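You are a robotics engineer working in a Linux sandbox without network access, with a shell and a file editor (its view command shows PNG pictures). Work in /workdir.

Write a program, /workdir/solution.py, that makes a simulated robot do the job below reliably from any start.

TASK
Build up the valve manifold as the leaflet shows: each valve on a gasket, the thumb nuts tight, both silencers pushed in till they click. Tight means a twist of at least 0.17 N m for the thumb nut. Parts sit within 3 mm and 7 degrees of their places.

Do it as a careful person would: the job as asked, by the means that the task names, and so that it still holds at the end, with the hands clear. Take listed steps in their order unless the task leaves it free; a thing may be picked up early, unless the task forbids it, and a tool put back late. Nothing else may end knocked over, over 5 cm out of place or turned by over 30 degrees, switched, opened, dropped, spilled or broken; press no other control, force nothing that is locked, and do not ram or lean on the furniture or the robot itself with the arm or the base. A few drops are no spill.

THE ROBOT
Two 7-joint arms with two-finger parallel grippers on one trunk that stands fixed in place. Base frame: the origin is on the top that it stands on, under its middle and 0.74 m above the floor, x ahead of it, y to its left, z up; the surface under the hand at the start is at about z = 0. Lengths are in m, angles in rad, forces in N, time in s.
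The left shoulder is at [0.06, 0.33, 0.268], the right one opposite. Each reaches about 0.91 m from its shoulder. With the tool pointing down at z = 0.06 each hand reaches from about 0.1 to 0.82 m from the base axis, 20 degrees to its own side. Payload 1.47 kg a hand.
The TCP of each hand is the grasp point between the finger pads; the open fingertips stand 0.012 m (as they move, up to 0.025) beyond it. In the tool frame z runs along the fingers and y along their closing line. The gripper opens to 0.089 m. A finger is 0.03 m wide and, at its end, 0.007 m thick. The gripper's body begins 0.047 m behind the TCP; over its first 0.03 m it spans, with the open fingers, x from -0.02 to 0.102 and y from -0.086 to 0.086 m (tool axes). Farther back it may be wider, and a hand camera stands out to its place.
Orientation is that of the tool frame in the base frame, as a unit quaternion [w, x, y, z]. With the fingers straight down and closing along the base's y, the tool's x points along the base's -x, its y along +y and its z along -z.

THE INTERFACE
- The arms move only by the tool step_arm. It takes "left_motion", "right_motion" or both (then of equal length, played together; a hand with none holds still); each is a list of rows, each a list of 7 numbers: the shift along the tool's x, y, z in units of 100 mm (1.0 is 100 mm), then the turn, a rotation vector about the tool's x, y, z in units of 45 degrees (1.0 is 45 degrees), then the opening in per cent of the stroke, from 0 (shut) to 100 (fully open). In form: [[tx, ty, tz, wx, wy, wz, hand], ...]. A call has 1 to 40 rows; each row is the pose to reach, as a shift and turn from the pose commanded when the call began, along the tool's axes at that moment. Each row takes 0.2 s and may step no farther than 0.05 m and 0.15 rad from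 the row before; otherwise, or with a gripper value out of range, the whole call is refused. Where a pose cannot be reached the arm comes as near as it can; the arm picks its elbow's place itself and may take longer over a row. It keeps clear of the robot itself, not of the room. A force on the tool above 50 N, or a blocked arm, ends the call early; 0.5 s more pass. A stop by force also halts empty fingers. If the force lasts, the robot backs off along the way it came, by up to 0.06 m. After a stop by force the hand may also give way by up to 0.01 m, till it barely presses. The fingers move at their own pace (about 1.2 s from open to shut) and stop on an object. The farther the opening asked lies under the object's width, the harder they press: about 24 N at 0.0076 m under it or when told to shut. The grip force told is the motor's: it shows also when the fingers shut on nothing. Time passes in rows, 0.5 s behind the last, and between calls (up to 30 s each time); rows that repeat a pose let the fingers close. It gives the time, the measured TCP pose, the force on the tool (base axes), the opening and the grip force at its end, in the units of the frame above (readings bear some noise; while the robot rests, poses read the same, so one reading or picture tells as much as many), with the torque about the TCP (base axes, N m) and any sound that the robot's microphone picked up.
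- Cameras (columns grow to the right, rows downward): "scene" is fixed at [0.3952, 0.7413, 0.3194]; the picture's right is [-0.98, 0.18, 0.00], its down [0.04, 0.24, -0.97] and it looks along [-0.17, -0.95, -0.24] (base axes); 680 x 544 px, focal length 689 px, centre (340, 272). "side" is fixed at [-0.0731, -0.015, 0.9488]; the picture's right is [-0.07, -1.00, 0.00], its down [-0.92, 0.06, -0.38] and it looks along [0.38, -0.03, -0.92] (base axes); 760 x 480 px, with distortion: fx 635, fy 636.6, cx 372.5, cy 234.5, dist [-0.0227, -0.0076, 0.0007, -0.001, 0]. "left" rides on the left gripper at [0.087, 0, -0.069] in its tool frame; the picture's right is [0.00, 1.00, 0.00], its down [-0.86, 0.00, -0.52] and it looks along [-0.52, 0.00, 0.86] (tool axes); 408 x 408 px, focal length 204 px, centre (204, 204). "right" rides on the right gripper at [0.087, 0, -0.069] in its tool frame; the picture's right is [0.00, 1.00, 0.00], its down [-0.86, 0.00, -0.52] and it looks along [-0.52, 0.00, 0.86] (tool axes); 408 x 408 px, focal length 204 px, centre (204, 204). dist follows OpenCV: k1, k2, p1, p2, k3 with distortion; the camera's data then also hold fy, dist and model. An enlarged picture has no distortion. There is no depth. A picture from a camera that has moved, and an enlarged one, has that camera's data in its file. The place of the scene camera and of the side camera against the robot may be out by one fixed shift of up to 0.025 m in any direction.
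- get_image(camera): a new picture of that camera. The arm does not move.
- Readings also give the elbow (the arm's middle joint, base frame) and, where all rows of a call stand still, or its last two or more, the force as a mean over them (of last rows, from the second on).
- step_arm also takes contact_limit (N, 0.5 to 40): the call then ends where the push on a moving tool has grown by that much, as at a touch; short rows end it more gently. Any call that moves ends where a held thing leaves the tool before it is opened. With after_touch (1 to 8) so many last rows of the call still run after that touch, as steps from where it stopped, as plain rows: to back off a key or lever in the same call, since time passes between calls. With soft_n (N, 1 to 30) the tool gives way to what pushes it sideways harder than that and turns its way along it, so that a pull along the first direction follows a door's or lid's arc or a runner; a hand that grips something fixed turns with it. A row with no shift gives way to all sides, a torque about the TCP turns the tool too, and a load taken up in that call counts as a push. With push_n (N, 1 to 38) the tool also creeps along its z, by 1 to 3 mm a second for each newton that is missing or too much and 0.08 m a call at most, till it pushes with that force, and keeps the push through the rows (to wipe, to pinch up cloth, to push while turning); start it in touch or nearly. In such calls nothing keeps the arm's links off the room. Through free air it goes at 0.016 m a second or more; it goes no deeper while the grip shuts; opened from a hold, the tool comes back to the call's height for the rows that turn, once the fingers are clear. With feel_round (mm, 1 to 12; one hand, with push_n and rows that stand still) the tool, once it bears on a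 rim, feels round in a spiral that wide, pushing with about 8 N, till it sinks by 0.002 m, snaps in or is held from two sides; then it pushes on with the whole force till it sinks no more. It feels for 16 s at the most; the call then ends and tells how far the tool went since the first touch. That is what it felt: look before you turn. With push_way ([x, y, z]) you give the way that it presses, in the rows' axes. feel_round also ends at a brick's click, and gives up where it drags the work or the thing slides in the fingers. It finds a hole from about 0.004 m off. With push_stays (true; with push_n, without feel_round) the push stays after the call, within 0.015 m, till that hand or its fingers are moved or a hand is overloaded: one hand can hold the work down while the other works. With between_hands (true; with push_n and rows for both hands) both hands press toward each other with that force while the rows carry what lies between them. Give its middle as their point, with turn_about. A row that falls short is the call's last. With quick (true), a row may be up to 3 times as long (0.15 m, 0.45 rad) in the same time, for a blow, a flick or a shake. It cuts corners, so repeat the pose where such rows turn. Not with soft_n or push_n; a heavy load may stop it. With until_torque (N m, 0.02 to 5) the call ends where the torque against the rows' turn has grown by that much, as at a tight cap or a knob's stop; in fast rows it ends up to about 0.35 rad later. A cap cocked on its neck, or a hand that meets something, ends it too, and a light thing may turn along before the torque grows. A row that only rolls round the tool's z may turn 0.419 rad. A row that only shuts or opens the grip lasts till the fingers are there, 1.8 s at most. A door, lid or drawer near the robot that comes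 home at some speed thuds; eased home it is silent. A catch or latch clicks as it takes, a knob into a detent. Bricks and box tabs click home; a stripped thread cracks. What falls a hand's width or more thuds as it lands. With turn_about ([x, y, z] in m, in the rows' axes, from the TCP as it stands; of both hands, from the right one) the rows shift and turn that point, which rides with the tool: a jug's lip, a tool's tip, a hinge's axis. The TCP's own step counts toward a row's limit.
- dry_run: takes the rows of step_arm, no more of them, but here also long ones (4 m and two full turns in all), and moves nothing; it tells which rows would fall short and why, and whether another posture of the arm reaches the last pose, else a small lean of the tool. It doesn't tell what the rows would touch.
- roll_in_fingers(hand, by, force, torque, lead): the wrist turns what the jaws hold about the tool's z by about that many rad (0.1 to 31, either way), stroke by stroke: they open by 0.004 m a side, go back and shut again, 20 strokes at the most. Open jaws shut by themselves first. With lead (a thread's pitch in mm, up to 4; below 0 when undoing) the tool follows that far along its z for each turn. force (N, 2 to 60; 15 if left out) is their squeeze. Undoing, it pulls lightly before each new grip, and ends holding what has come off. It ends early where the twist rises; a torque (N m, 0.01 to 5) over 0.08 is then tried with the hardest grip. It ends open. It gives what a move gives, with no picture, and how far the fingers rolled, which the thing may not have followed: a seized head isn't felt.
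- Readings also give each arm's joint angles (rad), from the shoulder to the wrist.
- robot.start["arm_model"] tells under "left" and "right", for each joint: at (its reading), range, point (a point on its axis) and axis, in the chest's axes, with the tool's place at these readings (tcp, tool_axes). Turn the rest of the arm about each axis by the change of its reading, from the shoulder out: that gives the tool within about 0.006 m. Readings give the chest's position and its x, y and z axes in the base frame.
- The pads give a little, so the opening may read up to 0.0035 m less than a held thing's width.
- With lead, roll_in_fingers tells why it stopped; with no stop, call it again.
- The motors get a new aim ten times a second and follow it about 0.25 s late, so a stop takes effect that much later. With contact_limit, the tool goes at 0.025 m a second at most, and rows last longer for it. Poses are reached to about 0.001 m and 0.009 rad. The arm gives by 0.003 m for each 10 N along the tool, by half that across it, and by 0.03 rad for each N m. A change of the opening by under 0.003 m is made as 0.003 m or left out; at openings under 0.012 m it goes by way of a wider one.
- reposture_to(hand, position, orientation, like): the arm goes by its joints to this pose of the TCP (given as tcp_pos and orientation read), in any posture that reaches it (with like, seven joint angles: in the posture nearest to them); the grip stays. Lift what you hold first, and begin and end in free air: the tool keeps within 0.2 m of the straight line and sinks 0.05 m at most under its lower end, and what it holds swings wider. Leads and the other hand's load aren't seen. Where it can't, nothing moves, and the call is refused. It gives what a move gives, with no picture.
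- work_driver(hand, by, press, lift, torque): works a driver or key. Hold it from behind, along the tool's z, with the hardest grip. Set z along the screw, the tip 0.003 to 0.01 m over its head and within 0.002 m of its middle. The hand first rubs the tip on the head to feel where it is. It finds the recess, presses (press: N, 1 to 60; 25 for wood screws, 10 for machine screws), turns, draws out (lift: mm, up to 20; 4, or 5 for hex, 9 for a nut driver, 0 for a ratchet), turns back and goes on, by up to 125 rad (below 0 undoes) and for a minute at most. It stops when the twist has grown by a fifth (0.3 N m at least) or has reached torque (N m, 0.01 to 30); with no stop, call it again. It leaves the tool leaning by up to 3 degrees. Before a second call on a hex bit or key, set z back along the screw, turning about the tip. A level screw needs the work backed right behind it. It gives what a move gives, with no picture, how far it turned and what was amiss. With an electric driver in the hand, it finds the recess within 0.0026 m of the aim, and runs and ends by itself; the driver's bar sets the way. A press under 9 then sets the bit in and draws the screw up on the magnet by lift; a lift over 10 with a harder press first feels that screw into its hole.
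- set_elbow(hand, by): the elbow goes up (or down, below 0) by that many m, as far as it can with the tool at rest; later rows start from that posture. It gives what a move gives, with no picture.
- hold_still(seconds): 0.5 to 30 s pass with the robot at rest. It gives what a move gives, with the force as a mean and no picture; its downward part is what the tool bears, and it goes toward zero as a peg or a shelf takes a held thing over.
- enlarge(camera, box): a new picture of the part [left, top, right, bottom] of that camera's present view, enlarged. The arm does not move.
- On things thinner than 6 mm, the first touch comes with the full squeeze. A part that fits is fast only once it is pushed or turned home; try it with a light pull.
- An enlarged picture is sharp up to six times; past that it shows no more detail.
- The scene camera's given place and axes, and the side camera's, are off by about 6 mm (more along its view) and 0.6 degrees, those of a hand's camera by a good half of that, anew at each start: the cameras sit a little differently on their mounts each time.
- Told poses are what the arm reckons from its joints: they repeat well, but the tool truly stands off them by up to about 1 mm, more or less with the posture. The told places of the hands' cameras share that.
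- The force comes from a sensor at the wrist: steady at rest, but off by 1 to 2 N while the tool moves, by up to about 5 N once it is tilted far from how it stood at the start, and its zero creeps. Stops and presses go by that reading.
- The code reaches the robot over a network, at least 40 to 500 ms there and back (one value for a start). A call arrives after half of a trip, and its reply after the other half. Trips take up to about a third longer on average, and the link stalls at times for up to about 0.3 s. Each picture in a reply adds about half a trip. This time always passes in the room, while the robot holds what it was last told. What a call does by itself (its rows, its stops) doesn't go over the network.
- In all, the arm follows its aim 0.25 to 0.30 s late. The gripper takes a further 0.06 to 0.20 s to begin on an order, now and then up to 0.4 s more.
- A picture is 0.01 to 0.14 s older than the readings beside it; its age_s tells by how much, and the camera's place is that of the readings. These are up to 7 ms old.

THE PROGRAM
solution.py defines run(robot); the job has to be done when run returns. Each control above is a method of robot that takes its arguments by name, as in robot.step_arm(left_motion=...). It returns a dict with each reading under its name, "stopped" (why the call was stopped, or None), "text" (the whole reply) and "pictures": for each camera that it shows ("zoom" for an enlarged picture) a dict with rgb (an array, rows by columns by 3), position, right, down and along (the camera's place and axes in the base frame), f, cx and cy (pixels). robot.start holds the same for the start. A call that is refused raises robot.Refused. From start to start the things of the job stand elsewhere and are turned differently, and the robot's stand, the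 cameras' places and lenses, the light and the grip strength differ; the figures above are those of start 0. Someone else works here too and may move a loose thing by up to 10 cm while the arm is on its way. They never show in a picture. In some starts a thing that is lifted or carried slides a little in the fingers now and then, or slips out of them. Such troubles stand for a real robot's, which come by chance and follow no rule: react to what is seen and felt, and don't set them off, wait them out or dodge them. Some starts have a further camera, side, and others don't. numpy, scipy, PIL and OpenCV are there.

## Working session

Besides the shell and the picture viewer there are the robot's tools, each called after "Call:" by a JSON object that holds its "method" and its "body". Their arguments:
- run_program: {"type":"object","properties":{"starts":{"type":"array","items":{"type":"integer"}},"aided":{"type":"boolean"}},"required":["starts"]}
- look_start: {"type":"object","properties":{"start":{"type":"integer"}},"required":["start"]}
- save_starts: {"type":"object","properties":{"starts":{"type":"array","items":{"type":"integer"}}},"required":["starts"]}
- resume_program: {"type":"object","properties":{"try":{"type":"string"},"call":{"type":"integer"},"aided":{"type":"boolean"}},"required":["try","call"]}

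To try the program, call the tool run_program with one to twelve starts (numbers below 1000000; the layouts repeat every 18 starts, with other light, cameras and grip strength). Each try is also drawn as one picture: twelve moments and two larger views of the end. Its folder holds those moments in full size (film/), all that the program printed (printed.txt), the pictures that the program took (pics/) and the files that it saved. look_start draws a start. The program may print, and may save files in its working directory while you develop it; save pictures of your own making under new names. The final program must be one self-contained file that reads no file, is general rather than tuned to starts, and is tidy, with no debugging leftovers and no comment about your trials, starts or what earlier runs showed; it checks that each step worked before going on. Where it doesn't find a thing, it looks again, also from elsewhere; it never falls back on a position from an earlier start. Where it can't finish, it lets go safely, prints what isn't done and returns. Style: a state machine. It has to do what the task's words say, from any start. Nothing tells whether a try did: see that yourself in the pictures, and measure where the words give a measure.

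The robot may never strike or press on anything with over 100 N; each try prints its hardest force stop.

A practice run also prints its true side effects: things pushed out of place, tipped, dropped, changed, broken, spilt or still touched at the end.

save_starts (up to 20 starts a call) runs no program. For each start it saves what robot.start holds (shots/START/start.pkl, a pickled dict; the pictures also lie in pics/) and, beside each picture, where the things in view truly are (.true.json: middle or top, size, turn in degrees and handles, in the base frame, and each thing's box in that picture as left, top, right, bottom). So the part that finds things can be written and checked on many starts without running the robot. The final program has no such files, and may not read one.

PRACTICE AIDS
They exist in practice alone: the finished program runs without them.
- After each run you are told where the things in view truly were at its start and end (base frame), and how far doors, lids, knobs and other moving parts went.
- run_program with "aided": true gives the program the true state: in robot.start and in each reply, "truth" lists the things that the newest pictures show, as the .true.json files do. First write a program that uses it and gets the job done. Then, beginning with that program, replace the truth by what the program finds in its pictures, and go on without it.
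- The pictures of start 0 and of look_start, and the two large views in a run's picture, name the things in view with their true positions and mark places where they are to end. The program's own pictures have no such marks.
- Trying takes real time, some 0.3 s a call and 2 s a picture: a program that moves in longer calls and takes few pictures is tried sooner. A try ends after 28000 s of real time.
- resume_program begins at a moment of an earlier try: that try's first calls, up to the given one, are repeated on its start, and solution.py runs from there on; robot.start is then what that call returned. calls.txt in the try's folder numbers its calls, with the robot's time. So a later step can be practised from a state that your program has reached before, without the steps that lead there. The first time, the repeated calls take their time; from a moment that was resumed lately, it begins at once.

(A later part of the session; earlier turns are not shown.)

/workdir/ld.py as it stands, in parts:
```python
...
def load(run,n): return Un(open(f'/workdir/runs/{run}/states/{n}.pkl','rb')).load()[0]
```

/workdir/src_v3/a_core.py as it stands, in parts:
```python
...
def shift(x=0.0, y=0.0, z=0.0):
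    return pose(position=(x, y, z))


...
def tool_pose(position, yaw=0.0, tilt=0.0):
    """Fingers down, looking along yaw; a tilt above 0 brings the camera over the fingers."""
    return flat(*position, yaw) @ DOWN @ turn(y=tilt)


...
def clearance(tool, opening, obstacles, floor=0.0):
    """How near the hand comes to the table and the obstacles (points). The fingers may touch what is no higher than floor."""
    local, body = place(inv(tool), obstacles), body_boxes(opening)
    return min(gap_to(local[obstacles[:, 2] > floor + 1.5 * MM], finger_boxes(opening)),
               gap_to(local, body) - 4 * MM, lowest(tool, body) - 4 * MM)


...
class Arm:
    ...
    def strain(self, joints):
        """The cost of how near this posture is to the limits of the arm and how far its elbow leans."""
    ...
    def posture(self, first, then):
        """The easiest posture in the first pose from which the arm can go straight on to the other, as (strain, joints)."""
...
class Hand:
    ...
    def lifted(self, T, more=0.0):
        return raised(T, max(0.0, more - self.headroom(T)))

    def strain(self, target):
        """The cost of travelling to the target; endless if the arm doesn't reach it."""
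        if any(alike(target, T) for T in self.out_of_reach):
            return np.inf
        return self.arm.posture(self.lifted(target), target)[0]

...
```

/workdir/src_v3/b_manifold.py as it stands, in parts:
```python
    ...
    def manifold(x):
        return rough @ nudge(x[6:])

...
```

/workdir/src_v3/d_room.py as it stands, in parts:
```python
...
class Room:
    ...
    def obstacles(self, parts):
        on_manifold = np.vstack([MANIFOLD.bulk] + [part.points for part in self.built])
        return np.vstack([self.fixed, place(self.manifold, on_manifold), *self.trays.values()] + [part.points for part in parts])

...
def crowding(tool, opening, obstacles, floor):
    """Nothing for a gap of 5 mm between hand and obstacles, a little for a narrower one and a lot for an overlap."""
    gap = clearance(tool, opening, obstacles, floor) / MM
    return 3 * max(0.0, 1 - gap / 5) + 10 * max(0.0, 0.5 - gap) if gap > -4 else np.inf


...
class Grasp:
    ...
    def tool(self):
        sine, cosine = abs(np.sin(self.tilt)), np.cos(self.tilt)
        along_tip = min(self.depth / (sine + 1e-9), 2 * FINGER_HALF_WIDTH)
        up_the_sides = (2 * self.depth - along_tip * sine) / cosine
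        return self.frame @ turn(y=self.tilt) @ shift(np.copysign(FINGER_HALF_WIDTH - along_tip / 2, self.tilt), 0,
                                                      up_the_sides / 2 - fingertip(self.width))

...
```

```bash
cd /workdir && cat src/d_room.py; cat harness.py stub.py ld.py summ.py
```

```text
# ------------------------------------------------------------------ room to move

YELLOW_TRAY_POINTS = np.vstack([frame(-x, x, y, 12)[:, :3] for x, y in ((74.5, 92), (72, 89.5))]
                               + [ring(35, y, z, r)[:, :3] for y in (-30, 30) for z in (14, 22) for r in (4, 8)]
                               + [ring(-35, y, 11, 2, count=4)[:, :3] for y in (-54, 0, 54)])
GREY_TRAY_POINTS = np.vstack([frame(-50 + rim, 160 - rim, 92 - rim, 13)[:, :3] for rim in (0, 3)]  # about its middle rib
                             + [slab(-25, 25, y - 5, y + 5, 17) for y in (-54, 0, 54)])
ROBOT_POINTS = np.vstack([ring(x, y, z, radius, count=36)[:, :3] for z in range(10, 340, 15)
                          for x, y, radius in ((60, 330, 70), (60, -330, 70), (20, 0, 70))])


class Room:
    """What is known to stand where, as points that a hand has to keep off."""

    def __init__(self):
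        self.fixed, self.trays = ROBOT_POINTS, {}
        self.manifold = self.yellow_tray = self.leaflet_foot = None
        self.loose = []
        self.built = []  # with their poses on the manifold

    def furnish(self, manifold):
        """Keeps the hands off what stands around the manifold: the leaflet, the wall and all that is beyond the trays."""
        self.manifold, self.leaflet_foot = manifold, manifold[:3, 3] * (1, 1, 0) + (0.135, 0, 0)
        leaflet = slab(0, 193, -260, 260, 0, 10) @ np.array([[1, 0, 1.4], [0, 1, 0], [0, 0, 0]])
        beyond_trays = [slab(-285, 215, *sorted((side * near, side * far)), z, 15)
                        for side in (-1, 1) for near, far, z in ((390, 430, 50), (430, 620, 120))]
        wall = grid(range(-285, 215, 20), [-620], range(120, 400, 20))
        self.fixed = np.vstack([ROBOT_POINTS, np.vstack([leaflet, wall, *beyond_trays]) + self.leaflet_foot])

    def note_trays(self, view):
        """The yellow tray shows by its colour, the grey one by the row of gaskets on its ribs."""
        tray = find_tray(view)
        if tray is not None:
            self.yellow_tray, self.trays["yellow"] = tray, place(tray, YELLOW_TRAY_POINTS)
        row = sorted((part.middle for part in self.loose if part.kind is GASKET), key=lambda middle: middle[1])
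        if len(row) == 3 and abs(np.linalg.norm(row[2] - row[0]) - 108 * MM) < 5 * MM:
            (x, y, _), (dx, dy, _) = np.mean(row, 0), row[2] - row[0]
            self.trays["grey"] = place(flat(x, y, 0, np.arctan2(-dx, dy)), GREY_TRAY_POINTS)

    @property
    def clear_height(self):
        """Above this, a hand is clear of the manifold, the trays and all parts."""
        return max([0.1] + [part.points[:, 2].max() + 20 * MM for part in self.loose])

    def others(self, part):
        return [other for other in self.loose if np.linalg.norm((other.middle - part.middle)[:2]) > 12 * MM]

    def obstacles(self, parts):
        on_manifold = np.vstack([MANIFOLD.bulk] + [part.points for part in self.built])
        return np.vstack([self.fixed, place(self.manifold, on_manifold), *self.trays.values()] + [part.points for part in parts])

    def floor(self, view, pixels):
        """The height of what a part lies on that shows at these pixels."""
        valves = [(part.pose @ shift(11 * MM, 0, VALVE_HEIGHT), (43, 15)) for part in self.built if part.kind in VALVES.values()]
        heights = np.full(len(pixels), TRAY_FLOOR)
        for top, half in [(np.eye(4), (38, 124))] + valves:
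            top = self.manifold @ top
            over = place(inv(top), view.on_level(pixels, top[2, 3] + 8 * MM))
            heights[np.all(np.abs(over[:, :2]) < np.multiply(half, MM), 1)] = top[2, 3]
        return heights

    def may_be_loose(self, part):
        """Not if it is built in, or drawn on the leaflet."""
        x, y, _ = part.middle - self.leaflet_foot
        gaps = [(place(self.manifold, other.middle) - part.middle)[:2] for other in self.built if other.kind is part.kind]
        return (x < 0 or abs(y) > 0.23) and all(np.linalg.norm(gap) > 12 * MM for gap in gaps)

    def spare_places(self, kind):
        """Where a part may be set aside, as (cost, place). Round ones may roll, so they go into their tray if they can."""
        places = [(4.0, place(self.manifold, (0, y * MM, 0))) for y in (92, -92)]
        if kind.is_round and self.yellow_tray is not None:
            places += [(np.linalg.norm(spot) / 0.1, place(self.yellow_tray, spot + TRAY_FLOOR * Z)) for spot in slab(-40, 40, -60, 60, 0, 12)]
        return places


def crowding(tool, opening, obstacles, floor):
    """Nothing for a gap of 5 mm between hand and obstacles, a little for a narrower one and a lot for an overlap."""
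    gap = clearance(tool, opening, obstacles, floor) / MM
    return 3 * max(0.0, 1 - gap / 5) + 10 * max(0.0, 0.5 - gap) if gap > -4 else np.inf


# ------------------------------------------------------------------ grasps
# A part that doesn't lie as it is built in is gripped with a tilt and put down with the opposite one.

REGRIP_COST = 10


@dataclass(eq=False)
class Grasp:
    """The pads close on the part's grip and reach past it by depth, with gap on either side as they come."""
    part: Part
    grip: Grip
    frame: np.ndarray  # at the grip's point: y is the closing line and z the way in
    tilt: float
    depth: float
    gap: float

    @property
    def width(self):
        return self.grip.width * MM

    @property
    def opening(self):
        return min(self.width + 2 * self.gap, STROKE)

    @cached_property
    def tool(self):
        sine, cosine = abs(np.sin(self.tilt)), np.cos(self.tilt)
        along_tip = min(self.depth / (sine + 1e-9), 2 * FINGER_HALF_WIDTH)
        up_the_sides = (2 * self.depth - along_tip * sine) / cosine
        return self.frame @ turn(y=self.tilt) @ shift(np.copysign(FINGER_HALF_WIDTH - along_tip / 2, self.tilt), 0,
                                                      up_the_sides / 2 - fingertip(self.width))

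    @property
    def load(self):
        """The part with its pose in the tool frame."""
        return Part(self.part.kind, inv(self.tool) @ self.part.pose)

    def backed(self, by):
        return shift(*-by * self.frame[:3, 2]) @ self.tool


def twins(part):
    """The poses that the part may be said to have: a round one is turned about its axis until its y is level."""
    if part.kind.is_round:
        x, y, z = part.pose[2, :3]
        spins = np.arange(0, 180, 15) * DEG if abs(z) > np.cos(12 * DEG) else [0]
        return [part.pose @ turn(z=np.arctan2(y, x) + spin) for spin in spins]
    return [part.pose] + [part.pose @ shift(z=GASKET_THICK) @ turn(x=np.pi)] * (part.kind is GASKET)


def grasps(part):
    """The ways to grip the part, as (cost, grasp)."""
    for T, grip, way in itertools.product(twins(part), part.kind.grips, (1, -1)):
        closing = way * T[:3, :3] @ grip.axis
        if abs(closing[2]) < np.sin(46 * DEG):
            inward = unit(closing[2] * closing - Z)
            frame = pose(np.c_[np.cross(closing, inward), closing, inward], place(T, np.multiply(grip.point, MM)))
            for tilt, depth, gap in itertools.product((0, 12, 24, 35, 45, 55, -12, -24), grip.depths, (5, 3.5, 2.5)):
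                yield (grip.cost + abs(tilt) / 15 + (grip.depths[0] - depth) / 3 + 4 * abs(closing[2]),
                       Grasp(Part(part.kind, T), grip, frame, tilt * DEG, depth * MM, gap * MM))


def awkwardness(tool):
    """The cost of putting something down with the tool in this attitude; endless if that can't be done."""
    tilt = tool_tilt(tool) / DEG
    return max(0.0, abs(tilt) - 35) / 4 if abs(tool[2, 1]) < 0.3 and -50 < tilt < 60 else np.inf


def finger_level(load, width):
    """How low the fingers reach in the frame of the part that they hold."""
    return lowest(inv(load.pose), finger_boxes(width))


def seat_cost(load, width):
    """The cost of building the part in as it is held; endless if that can't be done."""
    spare = (finger_level(load, width) - load.kind.lowest_finger) / MM
    return max(0.0, 4 - spare) + awkwardness(inv(load.pose)) if spare > 0 else np.inf


def rests_in_reach(load):
    """How the held part can be put down, as (cost, its pose with its middle over the origin)."""
    for up, regrips in load.kind.rests:
        rest = upward(up)
        cost = REGRIP_COST * regrips + awkwardness(rest @ inv(load.pose))
        if cost < np.inf:
            yield cost, raised(rest, load.kind.rest_height(rest[:3, :3])) @ shift(*-load.kind.middle)


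def onward_cost(grasp, reluctance=0.0):
    """What it costs to bring the part to its seat from this grasp, at once or by setting it aside."""
    cost = seat_cost(grasp.load, grasp.width)
    if cost < np.inf:
        return cost
    return 8 + reluctance + min((cost for cost, _ in rests_in_reach(grasp.load)), default=np.inf)
# development harness: logs, keeps views, saves the job at each state so that a try can be resumed
import sys; sys.path.insert(0,'/workdir')
import dev
from dev import *
import json, traceback, copy
OUT=open('o.txt','a'); LOG=[]; EL=[]
def P(*a): print(*a,file=OUT,flush=True)
dev.P=P
def things(r):
    T=r.get('truth')
    return [] if T is None else T['things'] if isinstance(T,dict) else T
class Wrap:
    def __init__(s,robot,n=0): s.r=robot; s.start=robot.start; s.Refused=robot.Refused; s.n=n; s.t=0; s.truth=[]
    def __getstate__(s): return {}
    def __getattr__(s,name):
        if name.startswith('__'): raise AttributeError(name)
        f=getattr(s.r,name)
        def call(**k):
            try: r=f(**k)
            except s.Refused as e: P('   REFUSED',name,e); raise
            s.n+=1; s.t=r.get('time_s',s.t)
            if r.get('pictures') : s.truth=things(r)
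            opts={a:(np.round(b,2).tolist() if isinstance(b,list) else b) for a,b in k.items() if not a.endswith('motion')}
            if name=='dry_run':
                if 'fall short' in r['text']: P('     dry:',r['text'][20:150])
            elif name=='reposture_to':
                h=k['hand']; dq=np.abs(np.array(r[h+'_joint angles'])-k['like']).max()
                EL.append((s.n,h,r[h+'_tcp_pos'],r[h+'_elbow'],r[h+'_joint angles'],CUR.get('state')))
                if dq>0.4 or r['stopped']: P(f'   #{s.n} REPOSTURE',np.array(k['like']),r[h+'_joint angles'],r[h+'_tcp_pos'],r['stopped'])
            elif name=='step_arm':
                h='left' if 'left_motion' in k else 'right'
                extra=[f'{a}={b}' for a,b in r.items() if not a.startswith(('left_','right_','chest')) and 'joints allow' not in a and not a.startswith('stopped in') and a not in('time_s','pictures','truth','text','stopped')]
                EL.append((s.n,h,r[h+'_tcp_pos'],r[h+'_elbow'],r[h+'_joint angles'],CUR.get('state')))
                if opts or r['stopped'] or extra:
                    P(f'   #{s.n} {s.t:.0f}s',opts,len(k[h+'_motion']),'|',r['stopped'] and r['stopped'].split(';')[0].replace('stopped in ','').replace('the force on the tool changed by as much as was asked','TOUCH').replace('the torque grew by the amount asked','TORQUE').replace(f' ({h} hand)',''),'|',np.round(np.array(r[h+'_tcp_pos'])*1e3,1),'F',r[h+'_wrist_force'],'T',r[h+'_ft_torque'],'w',r[h+'_grip_width'],r[h+'_grasp_force'],'q7',r[h+'_joint angles'][6],*extra)
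            return r
        return call
CUR={}
def logged(name):
    f=getattr(dev,name)
    def g(*a,**k):
        fit=f(*a,**k); who=sys._getframe(1).f_code.co_name
        if who in('follow_load','check','inspect','study','follow_manifold'):
            kind,guess=(a[1],a[2][0]) if name=='best_fit' else (a[0].kind,a[0].pose) if name=='locate' else (MANIFOLD,a[1])
            moved=vec(inv(guess)@fit.pose)
            if name!='relocate_manifold' or fit.share<0.55 or np.abs(moved).max()>0.8:
                P(f'   fit {who} v{len(LOG)-1} share {fit.share:.2f} moved',moved,'at',vec(fit.pose)[:3],'up',fit.pose[2,:3])
            LOG[-1].setdefault('fits',[]).append((kind.edges.__name__,fit.pose,fit.share,guess,who))
        return fit
    setattr(dev,name,g)
for _n in('best_fit','locate','relocate_manifold'): logged(_n)
_stock=Job.take_stock
def stock(self,view,strewn):
    t0=time.time(); _stock(self,view,strewn)
    P(f'   stock v{len(LOG)-1} strewn={strewn} {time.time()-t0:.1f}s',[(p.kind.name[:3],(p.middle*1e3).round().astype(int).tolist(),round(float(p.sureness),2)) for p in self.room.loose],list(self.room.trays))
Job.take_stock=stock
_look=Hand.look
def look_logged(self,*a):
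    v=_look(self,*a); LOG.append(dict(tag=CUR.get('state'),view=pack(v),hand=self.name,n=self.robot.n,truth=self.robot.truth))
    if len(a)==2 and a[1]<0.061:
        near=[(t['name'],t['centre'],t.get('yaw'),t.get('tilt')) for t in self.robot.truth if np.linalg.norm(np.array(t['centre'])-a[0])<0.03 and 'manifold' not in t['name'] and 'tray' not in t['name']]
        if near: P('   truth',*near)
    return v
Hand.look=look_logged
dev.print=lambda *a:(P('PRINT',*a),print(*a))
def slim(job):
    return job
def patch_states(w):
    for st in State:
        name=st.name.lower()
        if not hasattr(Job,name): continue
        def make(f,st):
            def g(self):
                CUR['state']=st.name
                extra=self.steps[0].title if self.steps else ''
                P(f'{st.name} #{w.n} {w.t:.0f}s cpu {time.process_time():.0f} {extra}')
                if st.name in('NEXT_STEP','FIND','SCREW_DOWN','TIGHTEN','CARRY','PICK','CHECK','SET_ASIDE','LOWER','RECOVER','PRESS_HOME'): save(self,st,w.n)
                out=f(self)
                if st.name=='CALIBRATE':
                    for h in self.hands: P('  ',h.name,vec(h.correction),vec(h.manifold))
                if st.name=='PICK':
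                    g=self.grasp; P('   grasp',g.frame[:3,3]*1e3,g.grip.point,'depth',round(g.depth*1e3,1),'yaw',round(tool_yaw(g.tool)/DEG),'roll',round(np.arcsin(g.tool[2,1])/DEG),'tilt',round(g.tilt/DEG),'gap',g.gap,'width',self.hand.width,self.hand.reading('grasp_force'),'held',vec(self.hand.load.pose))
                if st.name in('CARRY','SET_ASIDE'): P('   yaw',round(tool_yaw(self.hand.aim)/DEG),'tilt',round(tool_tilt(self.hand.aim)/DEG),self.hand.joints)
                return out
            return g
        setattr(Job,name,make(getattr(Job,name),st))
class Pk(pickle.Pickler):
    def persistent_id(s,o):
        if isinstance(o,Kind): return KINDS.index(o)
        if isinstance(o,View) and s.drop or isinstance(o,Wrap): return -1
class Un(pickle.Unpickler):
    def persistent_load(s,i): return KINDS[i] if i>=0 else None
def save(job,st,n):
    os.makedirs('states',exist_ok=True)
    with open(f'states/{n}.pkl','wb') as f:
        p=Pk(f); p.drop=True; p.dump((job,st.name))
def main(robot,resume=None,tweak=None):
    t0=time.time()
    if resume:
        job,st=Un(open(f'/workdir/runs/{resume[0]}/states/{resume[1]}.pkl','rb')).load(); st=State[st]
        w=Wrap(robot,resume[1])
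        for h in job.hands: h.robot=w
    else:
        w=Wrap(robot); job=Job(w); st=State.GET_READY
    if tweak: st=tweak(job,w) or st
    patch_states(w)
    try: job.run(st)
    except BaseException: P(traceback.format_exc()); raise
    finally:
        P('END',w.t,time.time()-t0); pickle.dump(LOG,open('log.pkl','wb')); pickle.dump(EL,open('elbow.pkl','wb'))
exec(open('/workdir/harness.py').read())
def run(robot): main(robot)
import io,contextlib,os
os.makedirs('/tmp/h',exist_ok=True); _c=os.getcwd(); os.chdir('/tmp/h')
exec(open('/workdir/harness.py').read()); os.chdir(_c)
def load(run,n): return Un(open(f'/workdir/runs/{run}/states/{n}.pkl','rb')).load()[0]
import sys,re,pickle,numpy as np,glob
for d in sys.argv[1:]:
    o=open(d+'/o.txt').read().splitlines()
    E=pickle.load(open(d+'/elbow.pkl','rb'))
    ey=min(e[3][1] for e in E[3:] if e[1]=='right')
    grips=[float(l.split('width')[1].split()[1]) for l in o if l.startswith('   grasp')]
    print('==',d,o[-1],'elbow',round(ey,2),'grip',np.median(grips) if grips else None,'picks',len(grips),'aside',sum(l.startswith('SET_ASIDE') for l in o),'press',sum(l.startswith('PRESS_HOME') for l in o))
    for i,l in enumerate(o):
        if l.startswith(('PRINT','Traceback')) or 'REPOSTURE' in l or 'REFUSED' in l or 'dry:' in l or 'leant' in l: print('  ',i+1,l[:170])
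```

```bash
cd /workdir && sed -n 1,145p runs/027_start37/o.txt | cut -c1-230
```

```text
GET_READY #0 0s cpu 0 
CALIBRATE #8 10s cpu 0 
   left [ 1.98 -4.35  1.55  0.58  0.23  0.1 ] [ 303.5  -140.18   34.28   -0.04   -0.     -0.06]
   right [ 5.89 -4.22 -0.03  0.01 -0.39  0.15] [ 303.25 -139.86   33.33   -0.06    0.06   -0.13]
READ_LEAFLET #102 89s cpu 2 
NEXT_STEP #107 93s cpu 2 gasket on station 1
FIND #107 93s cpu 2 gasket on station 1
   stock v19 strewn=False 1.6s [('yel', [355, 178, 19], 0.94), ('gas', [267, 123, 21], 0.92), ('gas', [268, 69, 21], 0.88), ('blu', [355, 70, 21], 0.88), ('gre', [354, 124, 21], 0.83), ('gas', [267, 178, 18], 0.82)] ['grey']
   truth ('valve gasket', [0.267, 0.07, 0.019], -90.0, 0)
   fit inspect v20 share 0.90 moved [ 0.08 -0.17 -0.97 -0.17 -0.2   0.07] at [267.62  69.1   18.44] up [-0.  0.  1.]
PICK #117 106s cpu 4 gasket on station 1
   #124 116s {'contact_limit': 5} 20 | None | [267.5  69.   40.1] F [-0.3, 0.0, 0.1] T [-0.02, -0.04, -0.01] w 0.036 0.1 q7 0.902
   #126 120s {'contact_limit': 12} 6 | None | [267.2  68.8  70.7] F [-0.1, 0.0, -0.2] T [-0.02, -0.02, -0.01] w 0.0261 27.6 q7 0.894
   grasp [267.62  69.09  19.94] (0, 0, 1.5) depth 4.5 yaw -180 roll 0 tilt 0 gap 0.005 width 0.0261 27.6 held [  0.12   0.    21.66 180.    -0.     0.06]
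CARRY #126 120s cpu 4 gasket on station 1
   truth ('valve gasket', [0.267, 0.069, 0.049], -90.0, 1)
   fit follow_load v21 share 1.00 moved [-0.13  0.13 -0.79 -0.48 -0.29 -0.18] at [267.19  69.02  48.25] up [ 0. -0.  1.]
   yaw -180 tilt 0 [ 0.84 -0.15  0.06  2.72  0.01  0.57  0.89]
SET_ASIDE #127 120s cpu 4 gasket on station 1
   #132 128s {'contact_limit': 5} 10 | row 10: TOUCH | [303.7 -47.5  58.7] F [-0.4, 0.0, 0.8] T [-0.05, -0.07, 0.0] w 0.0261 28.0 q7 2.763
   yaw -80 tilt 0 [ 0.84  0.13  0.16  2.29 -0.02  0.72  2.76]
FIND #134 130s cpu 4 gasket on station 1
   stock v22 strewn=True 2.5s [('blu', [356, 71, 19], 0.75), ('gas', [304, -48, 35], 1.0)] ['grey']
   truth ('valve gasket', [0.303, -0.048, 0.035], 10.0, 0)
   fit inspect v23 share 0.97 moved [-0.42  0.07  0.71 -1.82  0.44 -0.02] at [303.74 -48.63  33.99] up [-0.    0.01  1.  ]
PICK #144 149s cpu 7 gasket on station 1
   #151 164s {'contact_limit': 5} 21 | row 21: TOUCH | [304.1 -48.1  57.9] F [-0.5, -0.1, 1.0] T [0.01, -0.05, 0.0] w 0.036 0.0 q7 -0.387
   #153 167s {} 1 | row 1: the held thing left the tool | [304.8 -48.3  60.7] F [0.0, 0.1, 1.1] T [0.02, 0.0, 0.0] w 0.0 22.5 q7 -0.398
PRINT PICK: the fingers didn't close on the gasket
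RECOVER #153 167s cpu 7 gasket on station 1
CHECK #156 170s cpu 7 gasket on station 1
   fit check v25 share 0.00 moved [ 0.01  0.01  0.54  0.    0.02 -0.3 ] at [303.56 -90.16  34.79] up [-0. -0.  1.]
FIND #162 175s cpu 8 gasket on station 1
   stock v26 strewn=False 1.8s [('yel', [354, 178, 20], 0.93), ('gas', [267, 123, 21], 0.92), ('blu', [355, 70, 21], 0.89), ('gre', [354, 124, 21], 0.83), ('gas', [267, 178, 18], 0.82)] ['grey']
   truth ('valve gasket', [0.267, 0.124, 0.019], -90.0, 0)
   fit inspect v27 share 0.85 moved [ 0.42 -0.08 -0.69  0.35 -0.44 -0.19] at [267.67 123.2   18.72] up [ 0. -0.  1.]
PICK #172 187s cpu 10 gasket on station 1
   #179 198s {'contact_limit': 5} 21 | None | [268.1 123.5  40.3] F [-0.3, -0.3, 0.1] T [0.02, -0.06, 0.02] w 0.0365 0.0 q7 0.773
   #181 201s {'contact_limit': 12} 6 | None | [268.3 123.5  70.3] F [-0.4, 0.2, -0.3] T [-0.05, -0.07, 0.03] w 0.0261 28.4 q7 0.77
   grasp [267.66 123.2   20.22] (0, 0, 1.5) depth 4.5 yaw -180 roll 0 tilt 0 gap 0.005 width 0.0261 28.4 held [  -0.44   -0.     21.48 -180.      0.      0.19]
CARRY #181 201s cpu 10 gasket on station 1
   truth ('valve gasket', [0.267, 0.123, 0.049], -90.0, 1)
   fit follow_load v28 share 0.99 moved [-0.06 -0.27 -0.69 -0.33 -0.28 -0.03] at [267.76 123.18  48.13] up [ 0.01 -0.01  1.  ]
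   yaw -180 tilt 0 [ 0.74 -0.29  0.04  2.86  0.02  0.57  0.77]
SET_ASIDE #182 201s cpu 10 gasket on station 1
   #187 210s {'contact_limit': 5} 10 | row 10: TOUCH | [303.5 -47.8  61.1] F [-0.2, 0.1, 0.8] T [0.01, -0.03, 0.02] w 0.0261 27.8 q7 2.724
   yaw -80 tilt 0 [0.99 0.12 0.01 2.3  0.01 0.72 2.73]
FIND #189 212s cpu 10 gasket on station 1
   stock v29 strewn=True 2.2s [('blu', [356, 71, 19], 0.75), ('gas', [304, -50, 37], 0.89)] ['grey']
   truth ('valve gasket', [0.304, -0.049, 0.038], 10.0, 0) ('valve gasket', [0.301, -0.05, 0.035], 11.0, 0)
   fit inspect v30 share 0.89 moved [ 0.07 -0.04  1.04 -0.05  3.68 -0.48] at [304.18 -49.78  36.94] up [-0.01  0.    1.  ]
PICK #199 231s cpu 13 gasket on station 1
   #206 242s {'contact_limit': 5} 20 | None | [303.9 -49.7  58.6] F [-0.3, 0.2, 0.0] T [-0.05, -0.05, 0.04] w 0.0365 0.0 q7 2.733
   #208 245s {'contact_limit': 12} 6 | None | [304.  -49.6  88.7] F [-0.5, -0.2, -0.4] T [0.0, -0.09, 0.02] w 0.0261 27.8 q7 2.733
   grasp [304.18 -49.77  38.44] (0, 0, 1.5) depth 4.5 yaw -81 roll 0 tilt 0 gap 0.005 width 0.0261 27.8 held [  -0.05    0.     22.56 -180.     -0.     -0.6 ]
CARRY #208 245s cpu 13 gasket on station 1
   truth ('valve gasket', [0.304, -0.049, 0.067], 9.0, 1)
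   fit follow_load v31 share 0.93 moved [ 0.02 -0.27  1.06  0.15 -0.21 -0.28] at [304.14 -49.59  67.2 ] up [-0.    0.01  1.  ]
   yaw -81 tilt 0 [0.98 0.15 0.02 2.29 0.   0.7  2.73]
SET_ASIDE #209 245s cpu 13 gasket on station 1
   #214 251s {'contact_limit': 5} 10 | row 10: TOUCH | [303.3 -48.4  60.7] F [-0.5, -0.1, 0.6] T [-0.03, -0.08, 0.02] w 0.0261 28.0 q7 2.773
   yaw -80 tilt 0 [ 0.98  0.12  0.02  2.29 -0.02  0.73  2.77]
FIND #216 253s cpu 13 gasket on station 1
   stock v32 strewn=True 2.1s [('blu', [357, 71, 18], 0.76), ('gas', [304, -49, 39], 0.83)] ['grey']
   truth ('valve gasket', [0.303, -0.048, 0.038], 11.0, 0) ('valve gasket', [0.303, -0.05, 0.035], 10.0, 0)
   fit inspect v33 share 0.88 moved [-0.1   0.21  1.06 -3.65  4.43 -0.71] at [303.83 -48.83  38.67] up [-0.02 -0.    1.  ]
PICK #226 267s cpu 16 gasket on station 1
   #233 278s {'contact_limit': 5} 21 | None | [303.8 -48.3  64.7] F [-0.5, -0.2, 0.6] T [0.03, -0.05, 0.06] w 0.0365 0.0 q7 -1.267
   #235 282s {'contact_limit': 12} 6 | None | [303.3 -48.   94. ] F [-0.2, -0.3, 0.2] T [0.01, -0.04, 0.04] w 0.0261 28.0 q7 -1.075
   grasp [303.82 -48.8   40.17] (0, 0, 1.5) depth 4.5 yaw 100 roll 0 tilt 24 gap 0.005 width 0.0261 28.0 held [-10.19   0.    24.18   0.   157.06  -0.  ]
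CARRY #235 282s cpu 16 gasket on station 1
   truth ('valve gasket', [0.304, -0.048, 0.067], 11.0, 0)
   fit follow_load v34 share 0.76 moved [ 0.51 -0.62 -1.96  0.05 -1.38  0.2 ] at [304.02 -47.86  65.8 ] up [ 0.01 -0.    1.  ]
   yaw 0 tilt 24 [ 0.86  0.38  0.05  1.88  0.34  1.17 -2.42]
LOWER #240 286s cpu 16 gasket on station 1
   truth ('valve gasket', [0.304, -0.089, 0.085], -90.0, 0)
   fit follow_load v35 share 0.83 moved [ 0.89  0.56  0.06 -0.03 -0.03  0.04] at [304.71 -89.56  83.86] up [0. 0. 1.]
   #243 293s {'contact_limit': 5} 25 | row 25: TOUCH | [302.8 -90.2  65.2] F [-1.1, 1.2, 1.3] T [-0.13, -0.11, 0.08] w 0.0261 28.0 q7 -2.443
CHECK #245 296s cpu 16 gasket on station 1
   truth ('valve gasket', [0.303, -0.09, 0.036], -90.0, 9)
   fit check v37 share 0.69 moved [ 0.35 -0.37  1.4   0.76  0.05 -1.15] at [303.9  -90.55  35.64] up [-0.    0.01  1.  ]
NEXT_STEP #251 300s cpu 17 gasket on station 2
FIND #251 300s cpu 17 gasket on station 2
   stock v38 strewn=False 1.3s [('yel', [355, 178, 20], 0.94), ('blu', [355, 70, 21], 0.86), ('gas', [267, 178, 18], 0.84), ('gre', [354, 124, 22], 0.83)] ['grey']
   truth ('valve gasket', [0.266, 0.178, 0.019], -90.0, 0)
   fit inspect v39 share 0.91 moved [ 0.05 -0.7   1.89 -0.27 -0.47 -0.11] at [267.21 176.96  18.78] up [ 0.   -0.01  1.  ]
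PICK #261 312s cpu 19 gasket on station 2
   #268 323s {'contact_limit': 5} 21 | None | [268.5 177.1  43. ] F [-0.6, 0.5, 0.0] T [-0.1, -0.09, 0.04] w 0.0365 0.0 q7 0.408
   #270 326s {'contact_limit': 12} 6 | None | [268.1 177.2  73.4] F [-0.6, 0.4, -0.1] T [-0.09, -0.09, 0.03] w 0.0261 2.2 q7 0.433
   grasp [267.2  176.97  20.28] (0, 0, 1.5) depth 4.5 yaw -180 roll 0 tilt -12 gap 0.005 width 0.0261 2.2 held [  3.77   0.    23.96 178.98  -0.   -19.11]
CARRY #270 326s cpu 19 gasket on station 2
   truth ('valve gasket', [0.266, 0.177, 0.049], -89.0, 1)
   fit follow_load v40 share 1.00 moved [-0.33 -0.1  -0.65 -0.28  0.11  0.05] at [266.51 176.95  48.53] up [ 0.   -0.01  1.  ]
   yaw 180 tilt -12 [0.99 0.42 0.04 1.83 0.2  1.02 0.91]
LOWER #275 332s cpu 19 gasket on station 2
   truth ('valve gasket', [0.303, -0.141, 0.085], -90.0, 0)
   fit follow_load v41 share 0.93 moved [-0.55 -0.37 -0.34 -0.08  0.15 -0.03] at [ 302.9  -141.33   84.8 ] up [-0.01 -0.    1.  ]
   #278 339s {'contact_limit': 5} 25 | row 25: TOUCH | [ 305.6 -140.5   61.2] F [-0.5, 0.7, 0.4] T [-0.11, -0.06, 0.02] w 0.0261 27.6 q7 0.894
CHECK #280 341s cpu 19 gasket on station 2
   truth ('valve gasket', [0.304, -0.14, 0.035], -90.0, 0)
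   fit check v43 share 0.82 moved [ 0.38 -0.29  0.47 -0.07  0.31 -0.1 ] at [ 303.88 -140.47   34.76] up [-0.01 -0.    1.  ]
NEXT_STEP #286 348s cpu 20 gasket on station 3
FIND #286 348s cpu 20 gasket on station 3
   stock v44 strewn=False 1.0s [('yel', [354, 178, 20], 0.93), ('blu', [355, 70, 21], 0.89), ('gre', [354, 123, 22], 0.84)] ['grey']
   stock v44 strewn=True 1.4s [('yel', [354, 178, 20], 0.93), ('blu', [355, 70, 21], 0.89), ('gre', [354, 123, 22], 0.84)] ['grey']
   stock v45 strewn=False 1.1s [('gas', [304, -50, 34], 0.95)] ['grey']
   truth ('valve gasket', [0.304, -0.05, 0.035], 9.0, 0)
   fit inspect v46 share 0.88 moved [-0.2   0.32  1.39 -0.13  0.32 -0.14] at [304.2  -49.91  34.36] up [-0. -0.  1.]
PICK #301 365s cpu 24 gasket on station 3
   #308 376s {'contact_limit': 5} 20 | row 20: TOUCH | [303.9 -50.1  57.9] F [-0.5, 0.2, 0.6] T [-0.03, -0.08, 0.02] w 0.036 0.0 q7 -0.403
   #311 381s {'contact_limit': 12} 6 | None | [304.1 -50.1  89.4] F [-0.8, 0.2, -0.7] T [-0.01, -0.08, 0.0] w 0.0261 27.8 q7 -0.412
   grasp [304.19 -49.9   35.86] (0, 0, 1.5) depth 4.5 yaw 99 roll 0 tilt 0 gap 0.005 width 0.0261 27.8 held [  -0.43    0.     24.64    0.   -179.72   -0.  ]
CARRY #311 381s cpu 24 gasket on station 3
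   truth ('valve gasket', [0.304, -0.05, 0.065], 9.0, 0)
   fit follow_load v47 share 0.83 moved [-0.2  -0.65 -0.38  0.1  -0.48 -0.36] at [304.7  -49.7   64.38] up [0.01 0.   1.  ]
   #314 REPOSTURE [ 1.13  0.45  0.    1.75  0.01  0.95 -2.01] [1.096, 0.435, 0.037, 1.766, -0.017, 0.937, -1.944] [0.3044, -0.1854, 0.1261] stopped (left hand): the held thing left the tool; the commanded pose is now the measured 
PRINT CARRY: the left hand was stopped: stopped (left hand): the held thing left the tool; the commanded pose is now the measured one
RECOVER #314 384s cpu 24 gasket on station 3
CHECK #317 388s cpu 24 gasket on station 3
   fit check v49 share 0.00 moved [-0.01 -0.01 -0.21  0.01 -0.   -0.73] at [ 303.43 -190.19   34.11] up [ 0. -0.  1.]
FIND #323 392s cpu 24 gasket on station 3
   stock v50 strewn=True 5.2s [('gas', [307, -229, 37], 0.98), ('gas', [308, -109, 35], 0.87)] ['grey']
   truth ('valve gasket', [0.306, -0.229, 0.035], 92.0, 180)
   fit inspect v51 share 1.00 moved [ 0.05 -0.03 -0.7  -0.14 -1.13  0.02] at [ 306.69 -229.11   34.39] up [ 0.01 -0.    1.  ]
PICK #333 406s cpu 30 gasket on station 3
   #340 418s {'contact_limit': 5} 20 | None | [ 306.6 -229.4   51.7] F [-0.2, -0.2, -0.2] T [0.0, -0.05, 0.02] w 0.0739 0.0 q7 -0.382
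   #342 422s {'contact_limit': 12} 6 | None | [ 306.2 -229.6   81.6] F [-0.4, -0.2, -0.1] T [0.0, -0.08, 0.01] w 0.0641 27.7 q7 -0.38
   grasp [ 306.68 -229.11   35.89] (0, 0, 1.5) depth 4.5 yaw 92 roll 0 tilt 0 gap 0.005 width 0.0641 27.7 held [  -1.38    0.     19.41  127.15 -127.15   -0.28]
CARRY #342 422s cpu 30 gasket on station 3
   truth ('valve gasket', [0.306, -0.228, 0.063], 92.0, 180)
   fit follow_load v52 share 0.97 moved [ 0.72 -0.01 -0.23 -0.06  0.07 -0.15] at [ 307.02 -228.18   61.97] up [ 0.01 -0.    1.  ]
   yaw 90 tilt 0 [ 1.12  0.49  0.02  1.75 -0.02  0.91 -0.43]
LOWER #347 425s cpu 30 gasket on station 3
   truth ('valve gasket', [0.302, -0.19, 0.084], 90.0, 179)
   fit follow_load v53 share 0.83 moved [-0.58  0.09 -0.05  0.02  0.04  0.04] at [ 302.8  -189.87   83.83] up [0. 0. 1.]
   #350 432s {'contact_limit': 5} 25 | None | [ 303.2 -191.9   53.8] F [-0.5, 1.2, 3.1] T [-0.07, 0.02, 0.0] w 0.0641 27.1 q7 -0.442
CHECK #352 435s cpu 30 gasket on station 3
   truth ('valve gasket', [0.303, -0.19, 0.035], 90.0, 180)
   fit check v55 share 0.86 moved [ 0.08 -0.42  0.14  0.28  0.13 -0.33] at [ 303.52 -190.59   34.46] up [-0.  0.  1.]
NEXT_STEP #358 439s cpu 31 blue valve on station 1
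FIND #358 439s cpu 31 blue valve on station 1
   stock v56 strewn=False 1.0s [('yel', [355, 178, 20], 0.94), ('blu', [355, 70, 21], 0.86), ('gre', [354, 124, 21], 0.82)] ['grey']
   truth ('solenoid valve', [0.366, 0.07, 0.019], -90.0, 0)
   fit inspect v57 share 0.89 moved [ 0.5  -0.03 -1.18 -0.11 -0.28 -0.09] at [355.31  69.77   5.68] up [ 0.01 -0.    1.  ]
PICK #368 451s cpu 33 blue valve on station 1
```

```bash
cd /workdir && cat viewfit.py; cat dev.py; python viewfit.py 027_start37:35,37,42,43,46,49,50,55
```

```text
from dev import *
from PIL import Image
def tile(run,idx,size=500):
    L=pickle.load(open(f'runs/{run}/log.pkl','rb')); out=[]
    for i in idx:
        e=L[i]; v=unpack(e['view']); k=size/v.rgb.shape[1]; im=None
        fits=e.get('fits',[])
        im=cv2.resize(v.rgb.clip(0,255).astype(np.uint8),None,fx=k,fy=k,interpolation=cv2.INTER_CUBIC)
        if fits:
            name,T,share,guess,*_=max(fits,key=lambda f:f[2])
            im=overlay(v,globals()[name],T,k,im)
        cv2.putText(im,f"{i} {e['tag']}",(4,16),0,0.5,(255,255,0),1)
        out.append(im[:size,:size])
    return out
if __name__=='__main__':
    ims=[]
    for a in sys.argv[1:]:
        run,idx=a.split(':'); ims+=tile(run,[int(i) for i in idx.split(',')])
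    n=min(3,len(ims)); ims+=[np.zeros_like(ims[0])]*(-len(ims)%n)
    Image.fromarray(np.vstack([np.hstack(ims[i:i+n]) for i in range(0,len(ims),n)])).save('v/fit.png')
import glob, pickle, time, sys, os
sys.path.insert(0,'/workdir')
_src=''.join(open(f).read() for f in sorted(glob.glob('/workdir/src/*.py')))
open('/tmp/_sol_%d.py'%os.getpid(),'w').write(_src)
exec(compile(_src,'/tmp/_sol_%d.py'%os.getpid(),'exec'))
np.set_printoptions(precision=2,suppress=True,linewidth=170)
def vec(T):
    v=as_vector(T); return np.r_[v[:3]*1e3,v[3:]/DEG]
def overlay(view,samples,T,k=2,im=None,col=(0,255,255)):
    if im is None: im=cv2.resize(view.rgb.clip(0,255).astype(np.uint8),None,fx=k,fy=k,interpolation=cv2.INTER_CUBIC)
    if callable(samples): samples=samples(place(inv(T),view.eye))
    P=place(T,samples[:,:3]); s=view.sees(P)
    for u,ok in zip(view.project(P)*k-0.5,s):
        if abs(u).max()<1e4: cv2.circle(im,(int(round(u[0]*16)),int(round(u[1]*16))),16,col if ok else (255,0,255),-1,cv2.LINE_AA,4)
    return im
def pack(v): 
    d=dict(v.__dict__); d['rgb']=d['rgb'].astype(np.uint8); return d
def unpack(d):
    v=View.__new__(View); v.__dict__.update(d); v.rgb=v.rgb.astype(np.float32); return v
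```

View /workdir/v/fit.png

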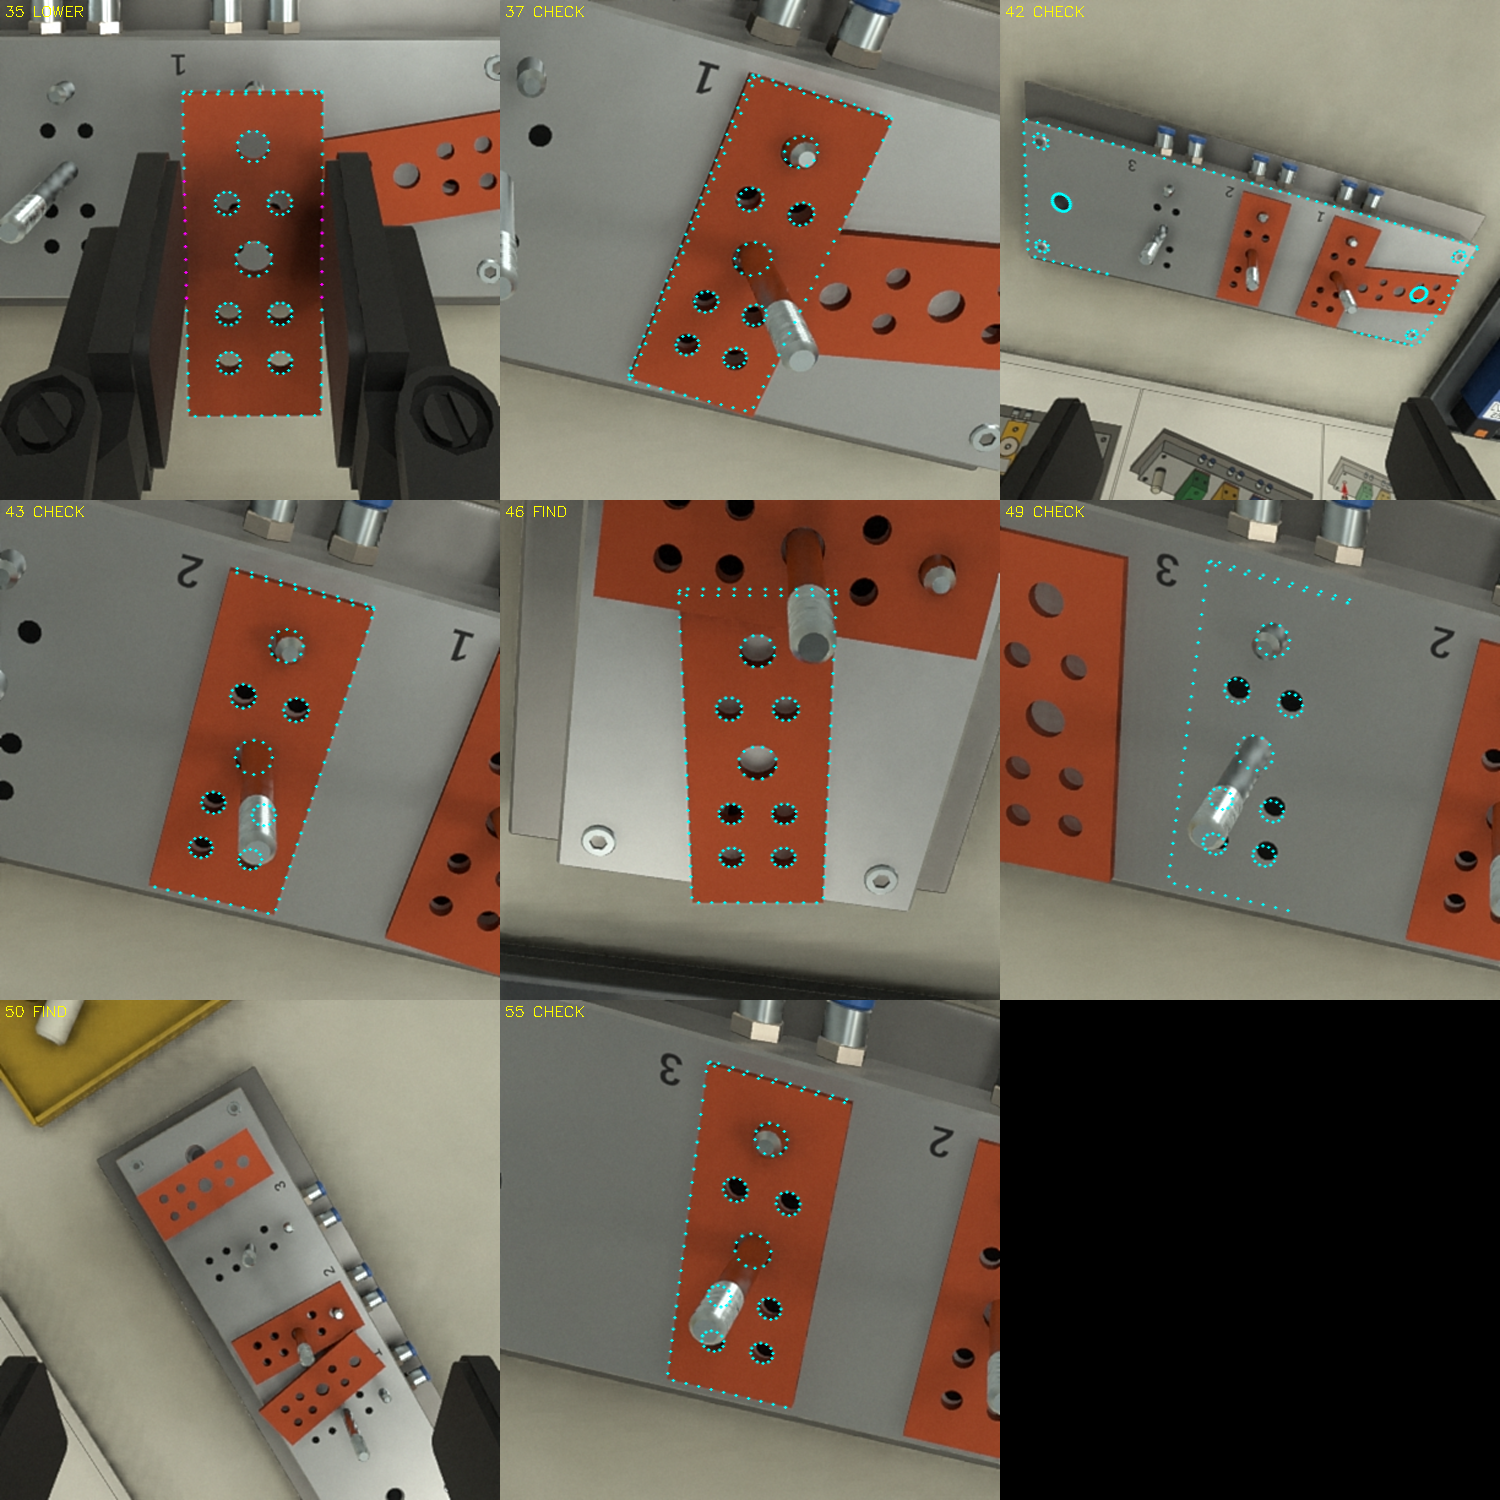

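```bash
cd /workdir && cat > t1.py <<'E'
from ld import *
job=load('027_start37',126); h=job.hand
obs=job.room.obstacles(job.room.loose)
for st in (50,0,-50):
  seat=h.manifold@shift(0,st*MM,0); tool=seat@inv(h.load.pose)
  print(st,vec(tool),crowding(tool,0.035,obs,seat[2,3]),clearance(tool,0.035,obs,seat[2,3]),h.strain(tool),h.arm.posture(h.lifted(tool),tool), len(h.out_of_reach))
  for yaw in (0,180):
    for tilt in (0,-12,12,24):
      T=tool_pose(tool[:3,3],yaw*DEG,tilt*DEG); print('   ',yaw,tilt,h.arm.posture(h.lifted(T),T))
E
python t1.py; sed -n 1,400p runs/027_start37/calls.txt | sed -n 125,134p | cut -c1-250
```

```text
50 [303.42 -90.16  55.91 179.96  -0.1    0.07] inf -0.004671531316122718 0.1743181599641873 (np.float64(0.1743181599641873), array([ 1.05,  0.18,  0.  ,  2.13, -0.  ,  0.82,  1.04])) 0
    0 0 (np.float64(0.34954007951258725), array([ 1.05,  0.18,  0.  ,  2.13,  0.  ,  0.83, -2.1 ]))
    0 -12 (np.float64(0.30417882516623207), array([ 1.11,  0.13,  0.  ,  2.22, -0.29,  0.71, -1.82]))
    0 12 (np.float64(0.38851125062547365), array([ 0.98,  0.26,  0.  ,  2.01,  0.2 ,  1.01, -2.29]))
    0 24 (np.float64(0.4121303595035275), array([ 0.9 ,  0.35,  0.  ,  1.86,  0.35,  1.22, -2.41]))
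    180 0 (np.float64(0.17443731244235935), array([ 1.05,  0.18,  0.  ,  2.13, -0.  ,  0.83,  1.05]))
    180 -12 (np.float64(0.14253940547085453), array([0.98, 0.26, 0.  , 2.01, 0.2 , 1.01, 0.85]))
    180 12 (np.float64(0.23456940208126373), array([ 1.11,  0.13,  0.  ,  2.22, -0.29,  0.71,  1.32]))
    180 24 (np.float64(0.30577928789380343), array([ 1.17,  0.1 ,  0.  ,  2.28, -0.63,  0.69,  1.64]))
0 [ 303.36 -140.16   55.95  179.96   -0.1     0.07] inf -0.004671531316122732 0.18232005237231388 (np.float64(0.18232005237231388), array([ 1.09,  0.31,  0.  ,  1.95, -0.  ,  0.88,  1.09])) 0
    0 0 (np.float64(0.3416446669751214), array([ 1.09,  0.31,  0.  ,  1.95,  0.  ,  0.88, -2.05]))
    0 -12 (np.float64(0.2994820652288704), array([ 1.15,  0.26,  0.  ,  2.04, -0.28,  0.77, -1.8 ]))
    0 12 (np.float64(0.3782048414971063), array([ 1.02,  0.38,  0.  ,  1.82,  0.21,  1.05, -2.23]))
    0 24 (np.float64(0.40085889966930927), array([ 0.95,  0.48,  0.  ,  1.68,  0.36,  1.26, -2.35]))
    180 0 (np.float64(0.18244337948472059), array([ 1.09,  0.31,  0.  ,  1.95, -0.  ,  0.88,  1.09]))
    180 -12 (np.float64(0.15217160939031693), array([1.02, 0.38, 0.  , 1.82, 0.21, 1.05, 0.91]))
    180 12 (np.float64(0.2363825423182962), array([ 1.15,  0.26,  0.  ,  2.04, -0.28,  0.77,  1.35]))
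    180 24 (np.float64(0.2995559069876428), array([ 1.21,  0.24,  0.  ,  2.1 , -0.59,  0.75,  1.64]))
-50 [ 303.31 -190.16   55.98  179.96   -0.1     0.07] inf -0.004671531316122739 0.18894889923788524 (np.float64(0.18894889923788524), array([ 1.13,  0.45,  0.  ,  1.75, -0.  ,  0.94,  1.13])) 0
    0 0 (np.float64(0.33496619494701113), array([ 1.13,  0.45,  0.  ,  1.74, -0.  ,  0.95, -2.01]))
    0 -12 (np.float64(0.29671121415905494), array([ 1.19,  0.4 ,  0.  ,  1.84, -0.26,  0.84, -1.78]))
    0 12 (np.float64(0.3683440832301922), array([ 1.07,  0.52,  0.  ,  1.61,  0.2 ,  1.12, -2.17]))
    0 24 (np.float64(0.3892498930759081), array([ 1.  ,  0.62,  0.  ,  1.45,  0.36,  1.32, -2.28]))
    180 0 (np.float64(0.18905904372747498), array([1.13, 0.45, 0.  , 1.74, 0.  , 0.95, 1.13]))
    180 -12 (np.float64(0.16134324716728804), array([1.07, 0.52, 0.  , 1.61, 0.2 , 1.12, 0.97]))
    180 12 (np.float64(0.23680830841210387), array([ 1.19,  0.4 ,  0.  ,  1.84, -0.26,  0.84,  1.36]))
    180 24 (np.float64(0.2924010218286672), array([ 1.25,  0.37,  0.  ,  1.9 , -0.56,  0.81,  1.63]))
125 117.7 s step_arm
126 119.5 s step_arm
127 119.5 s enlarge
128 120.8 s step_arm
129 123.6 s reposture_to
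130 123.7 s dry_run
131 125.1 s step_arm
132 127.7 s step_arm
133 128.7 s step_arm
134 129.7 s step_arm
```

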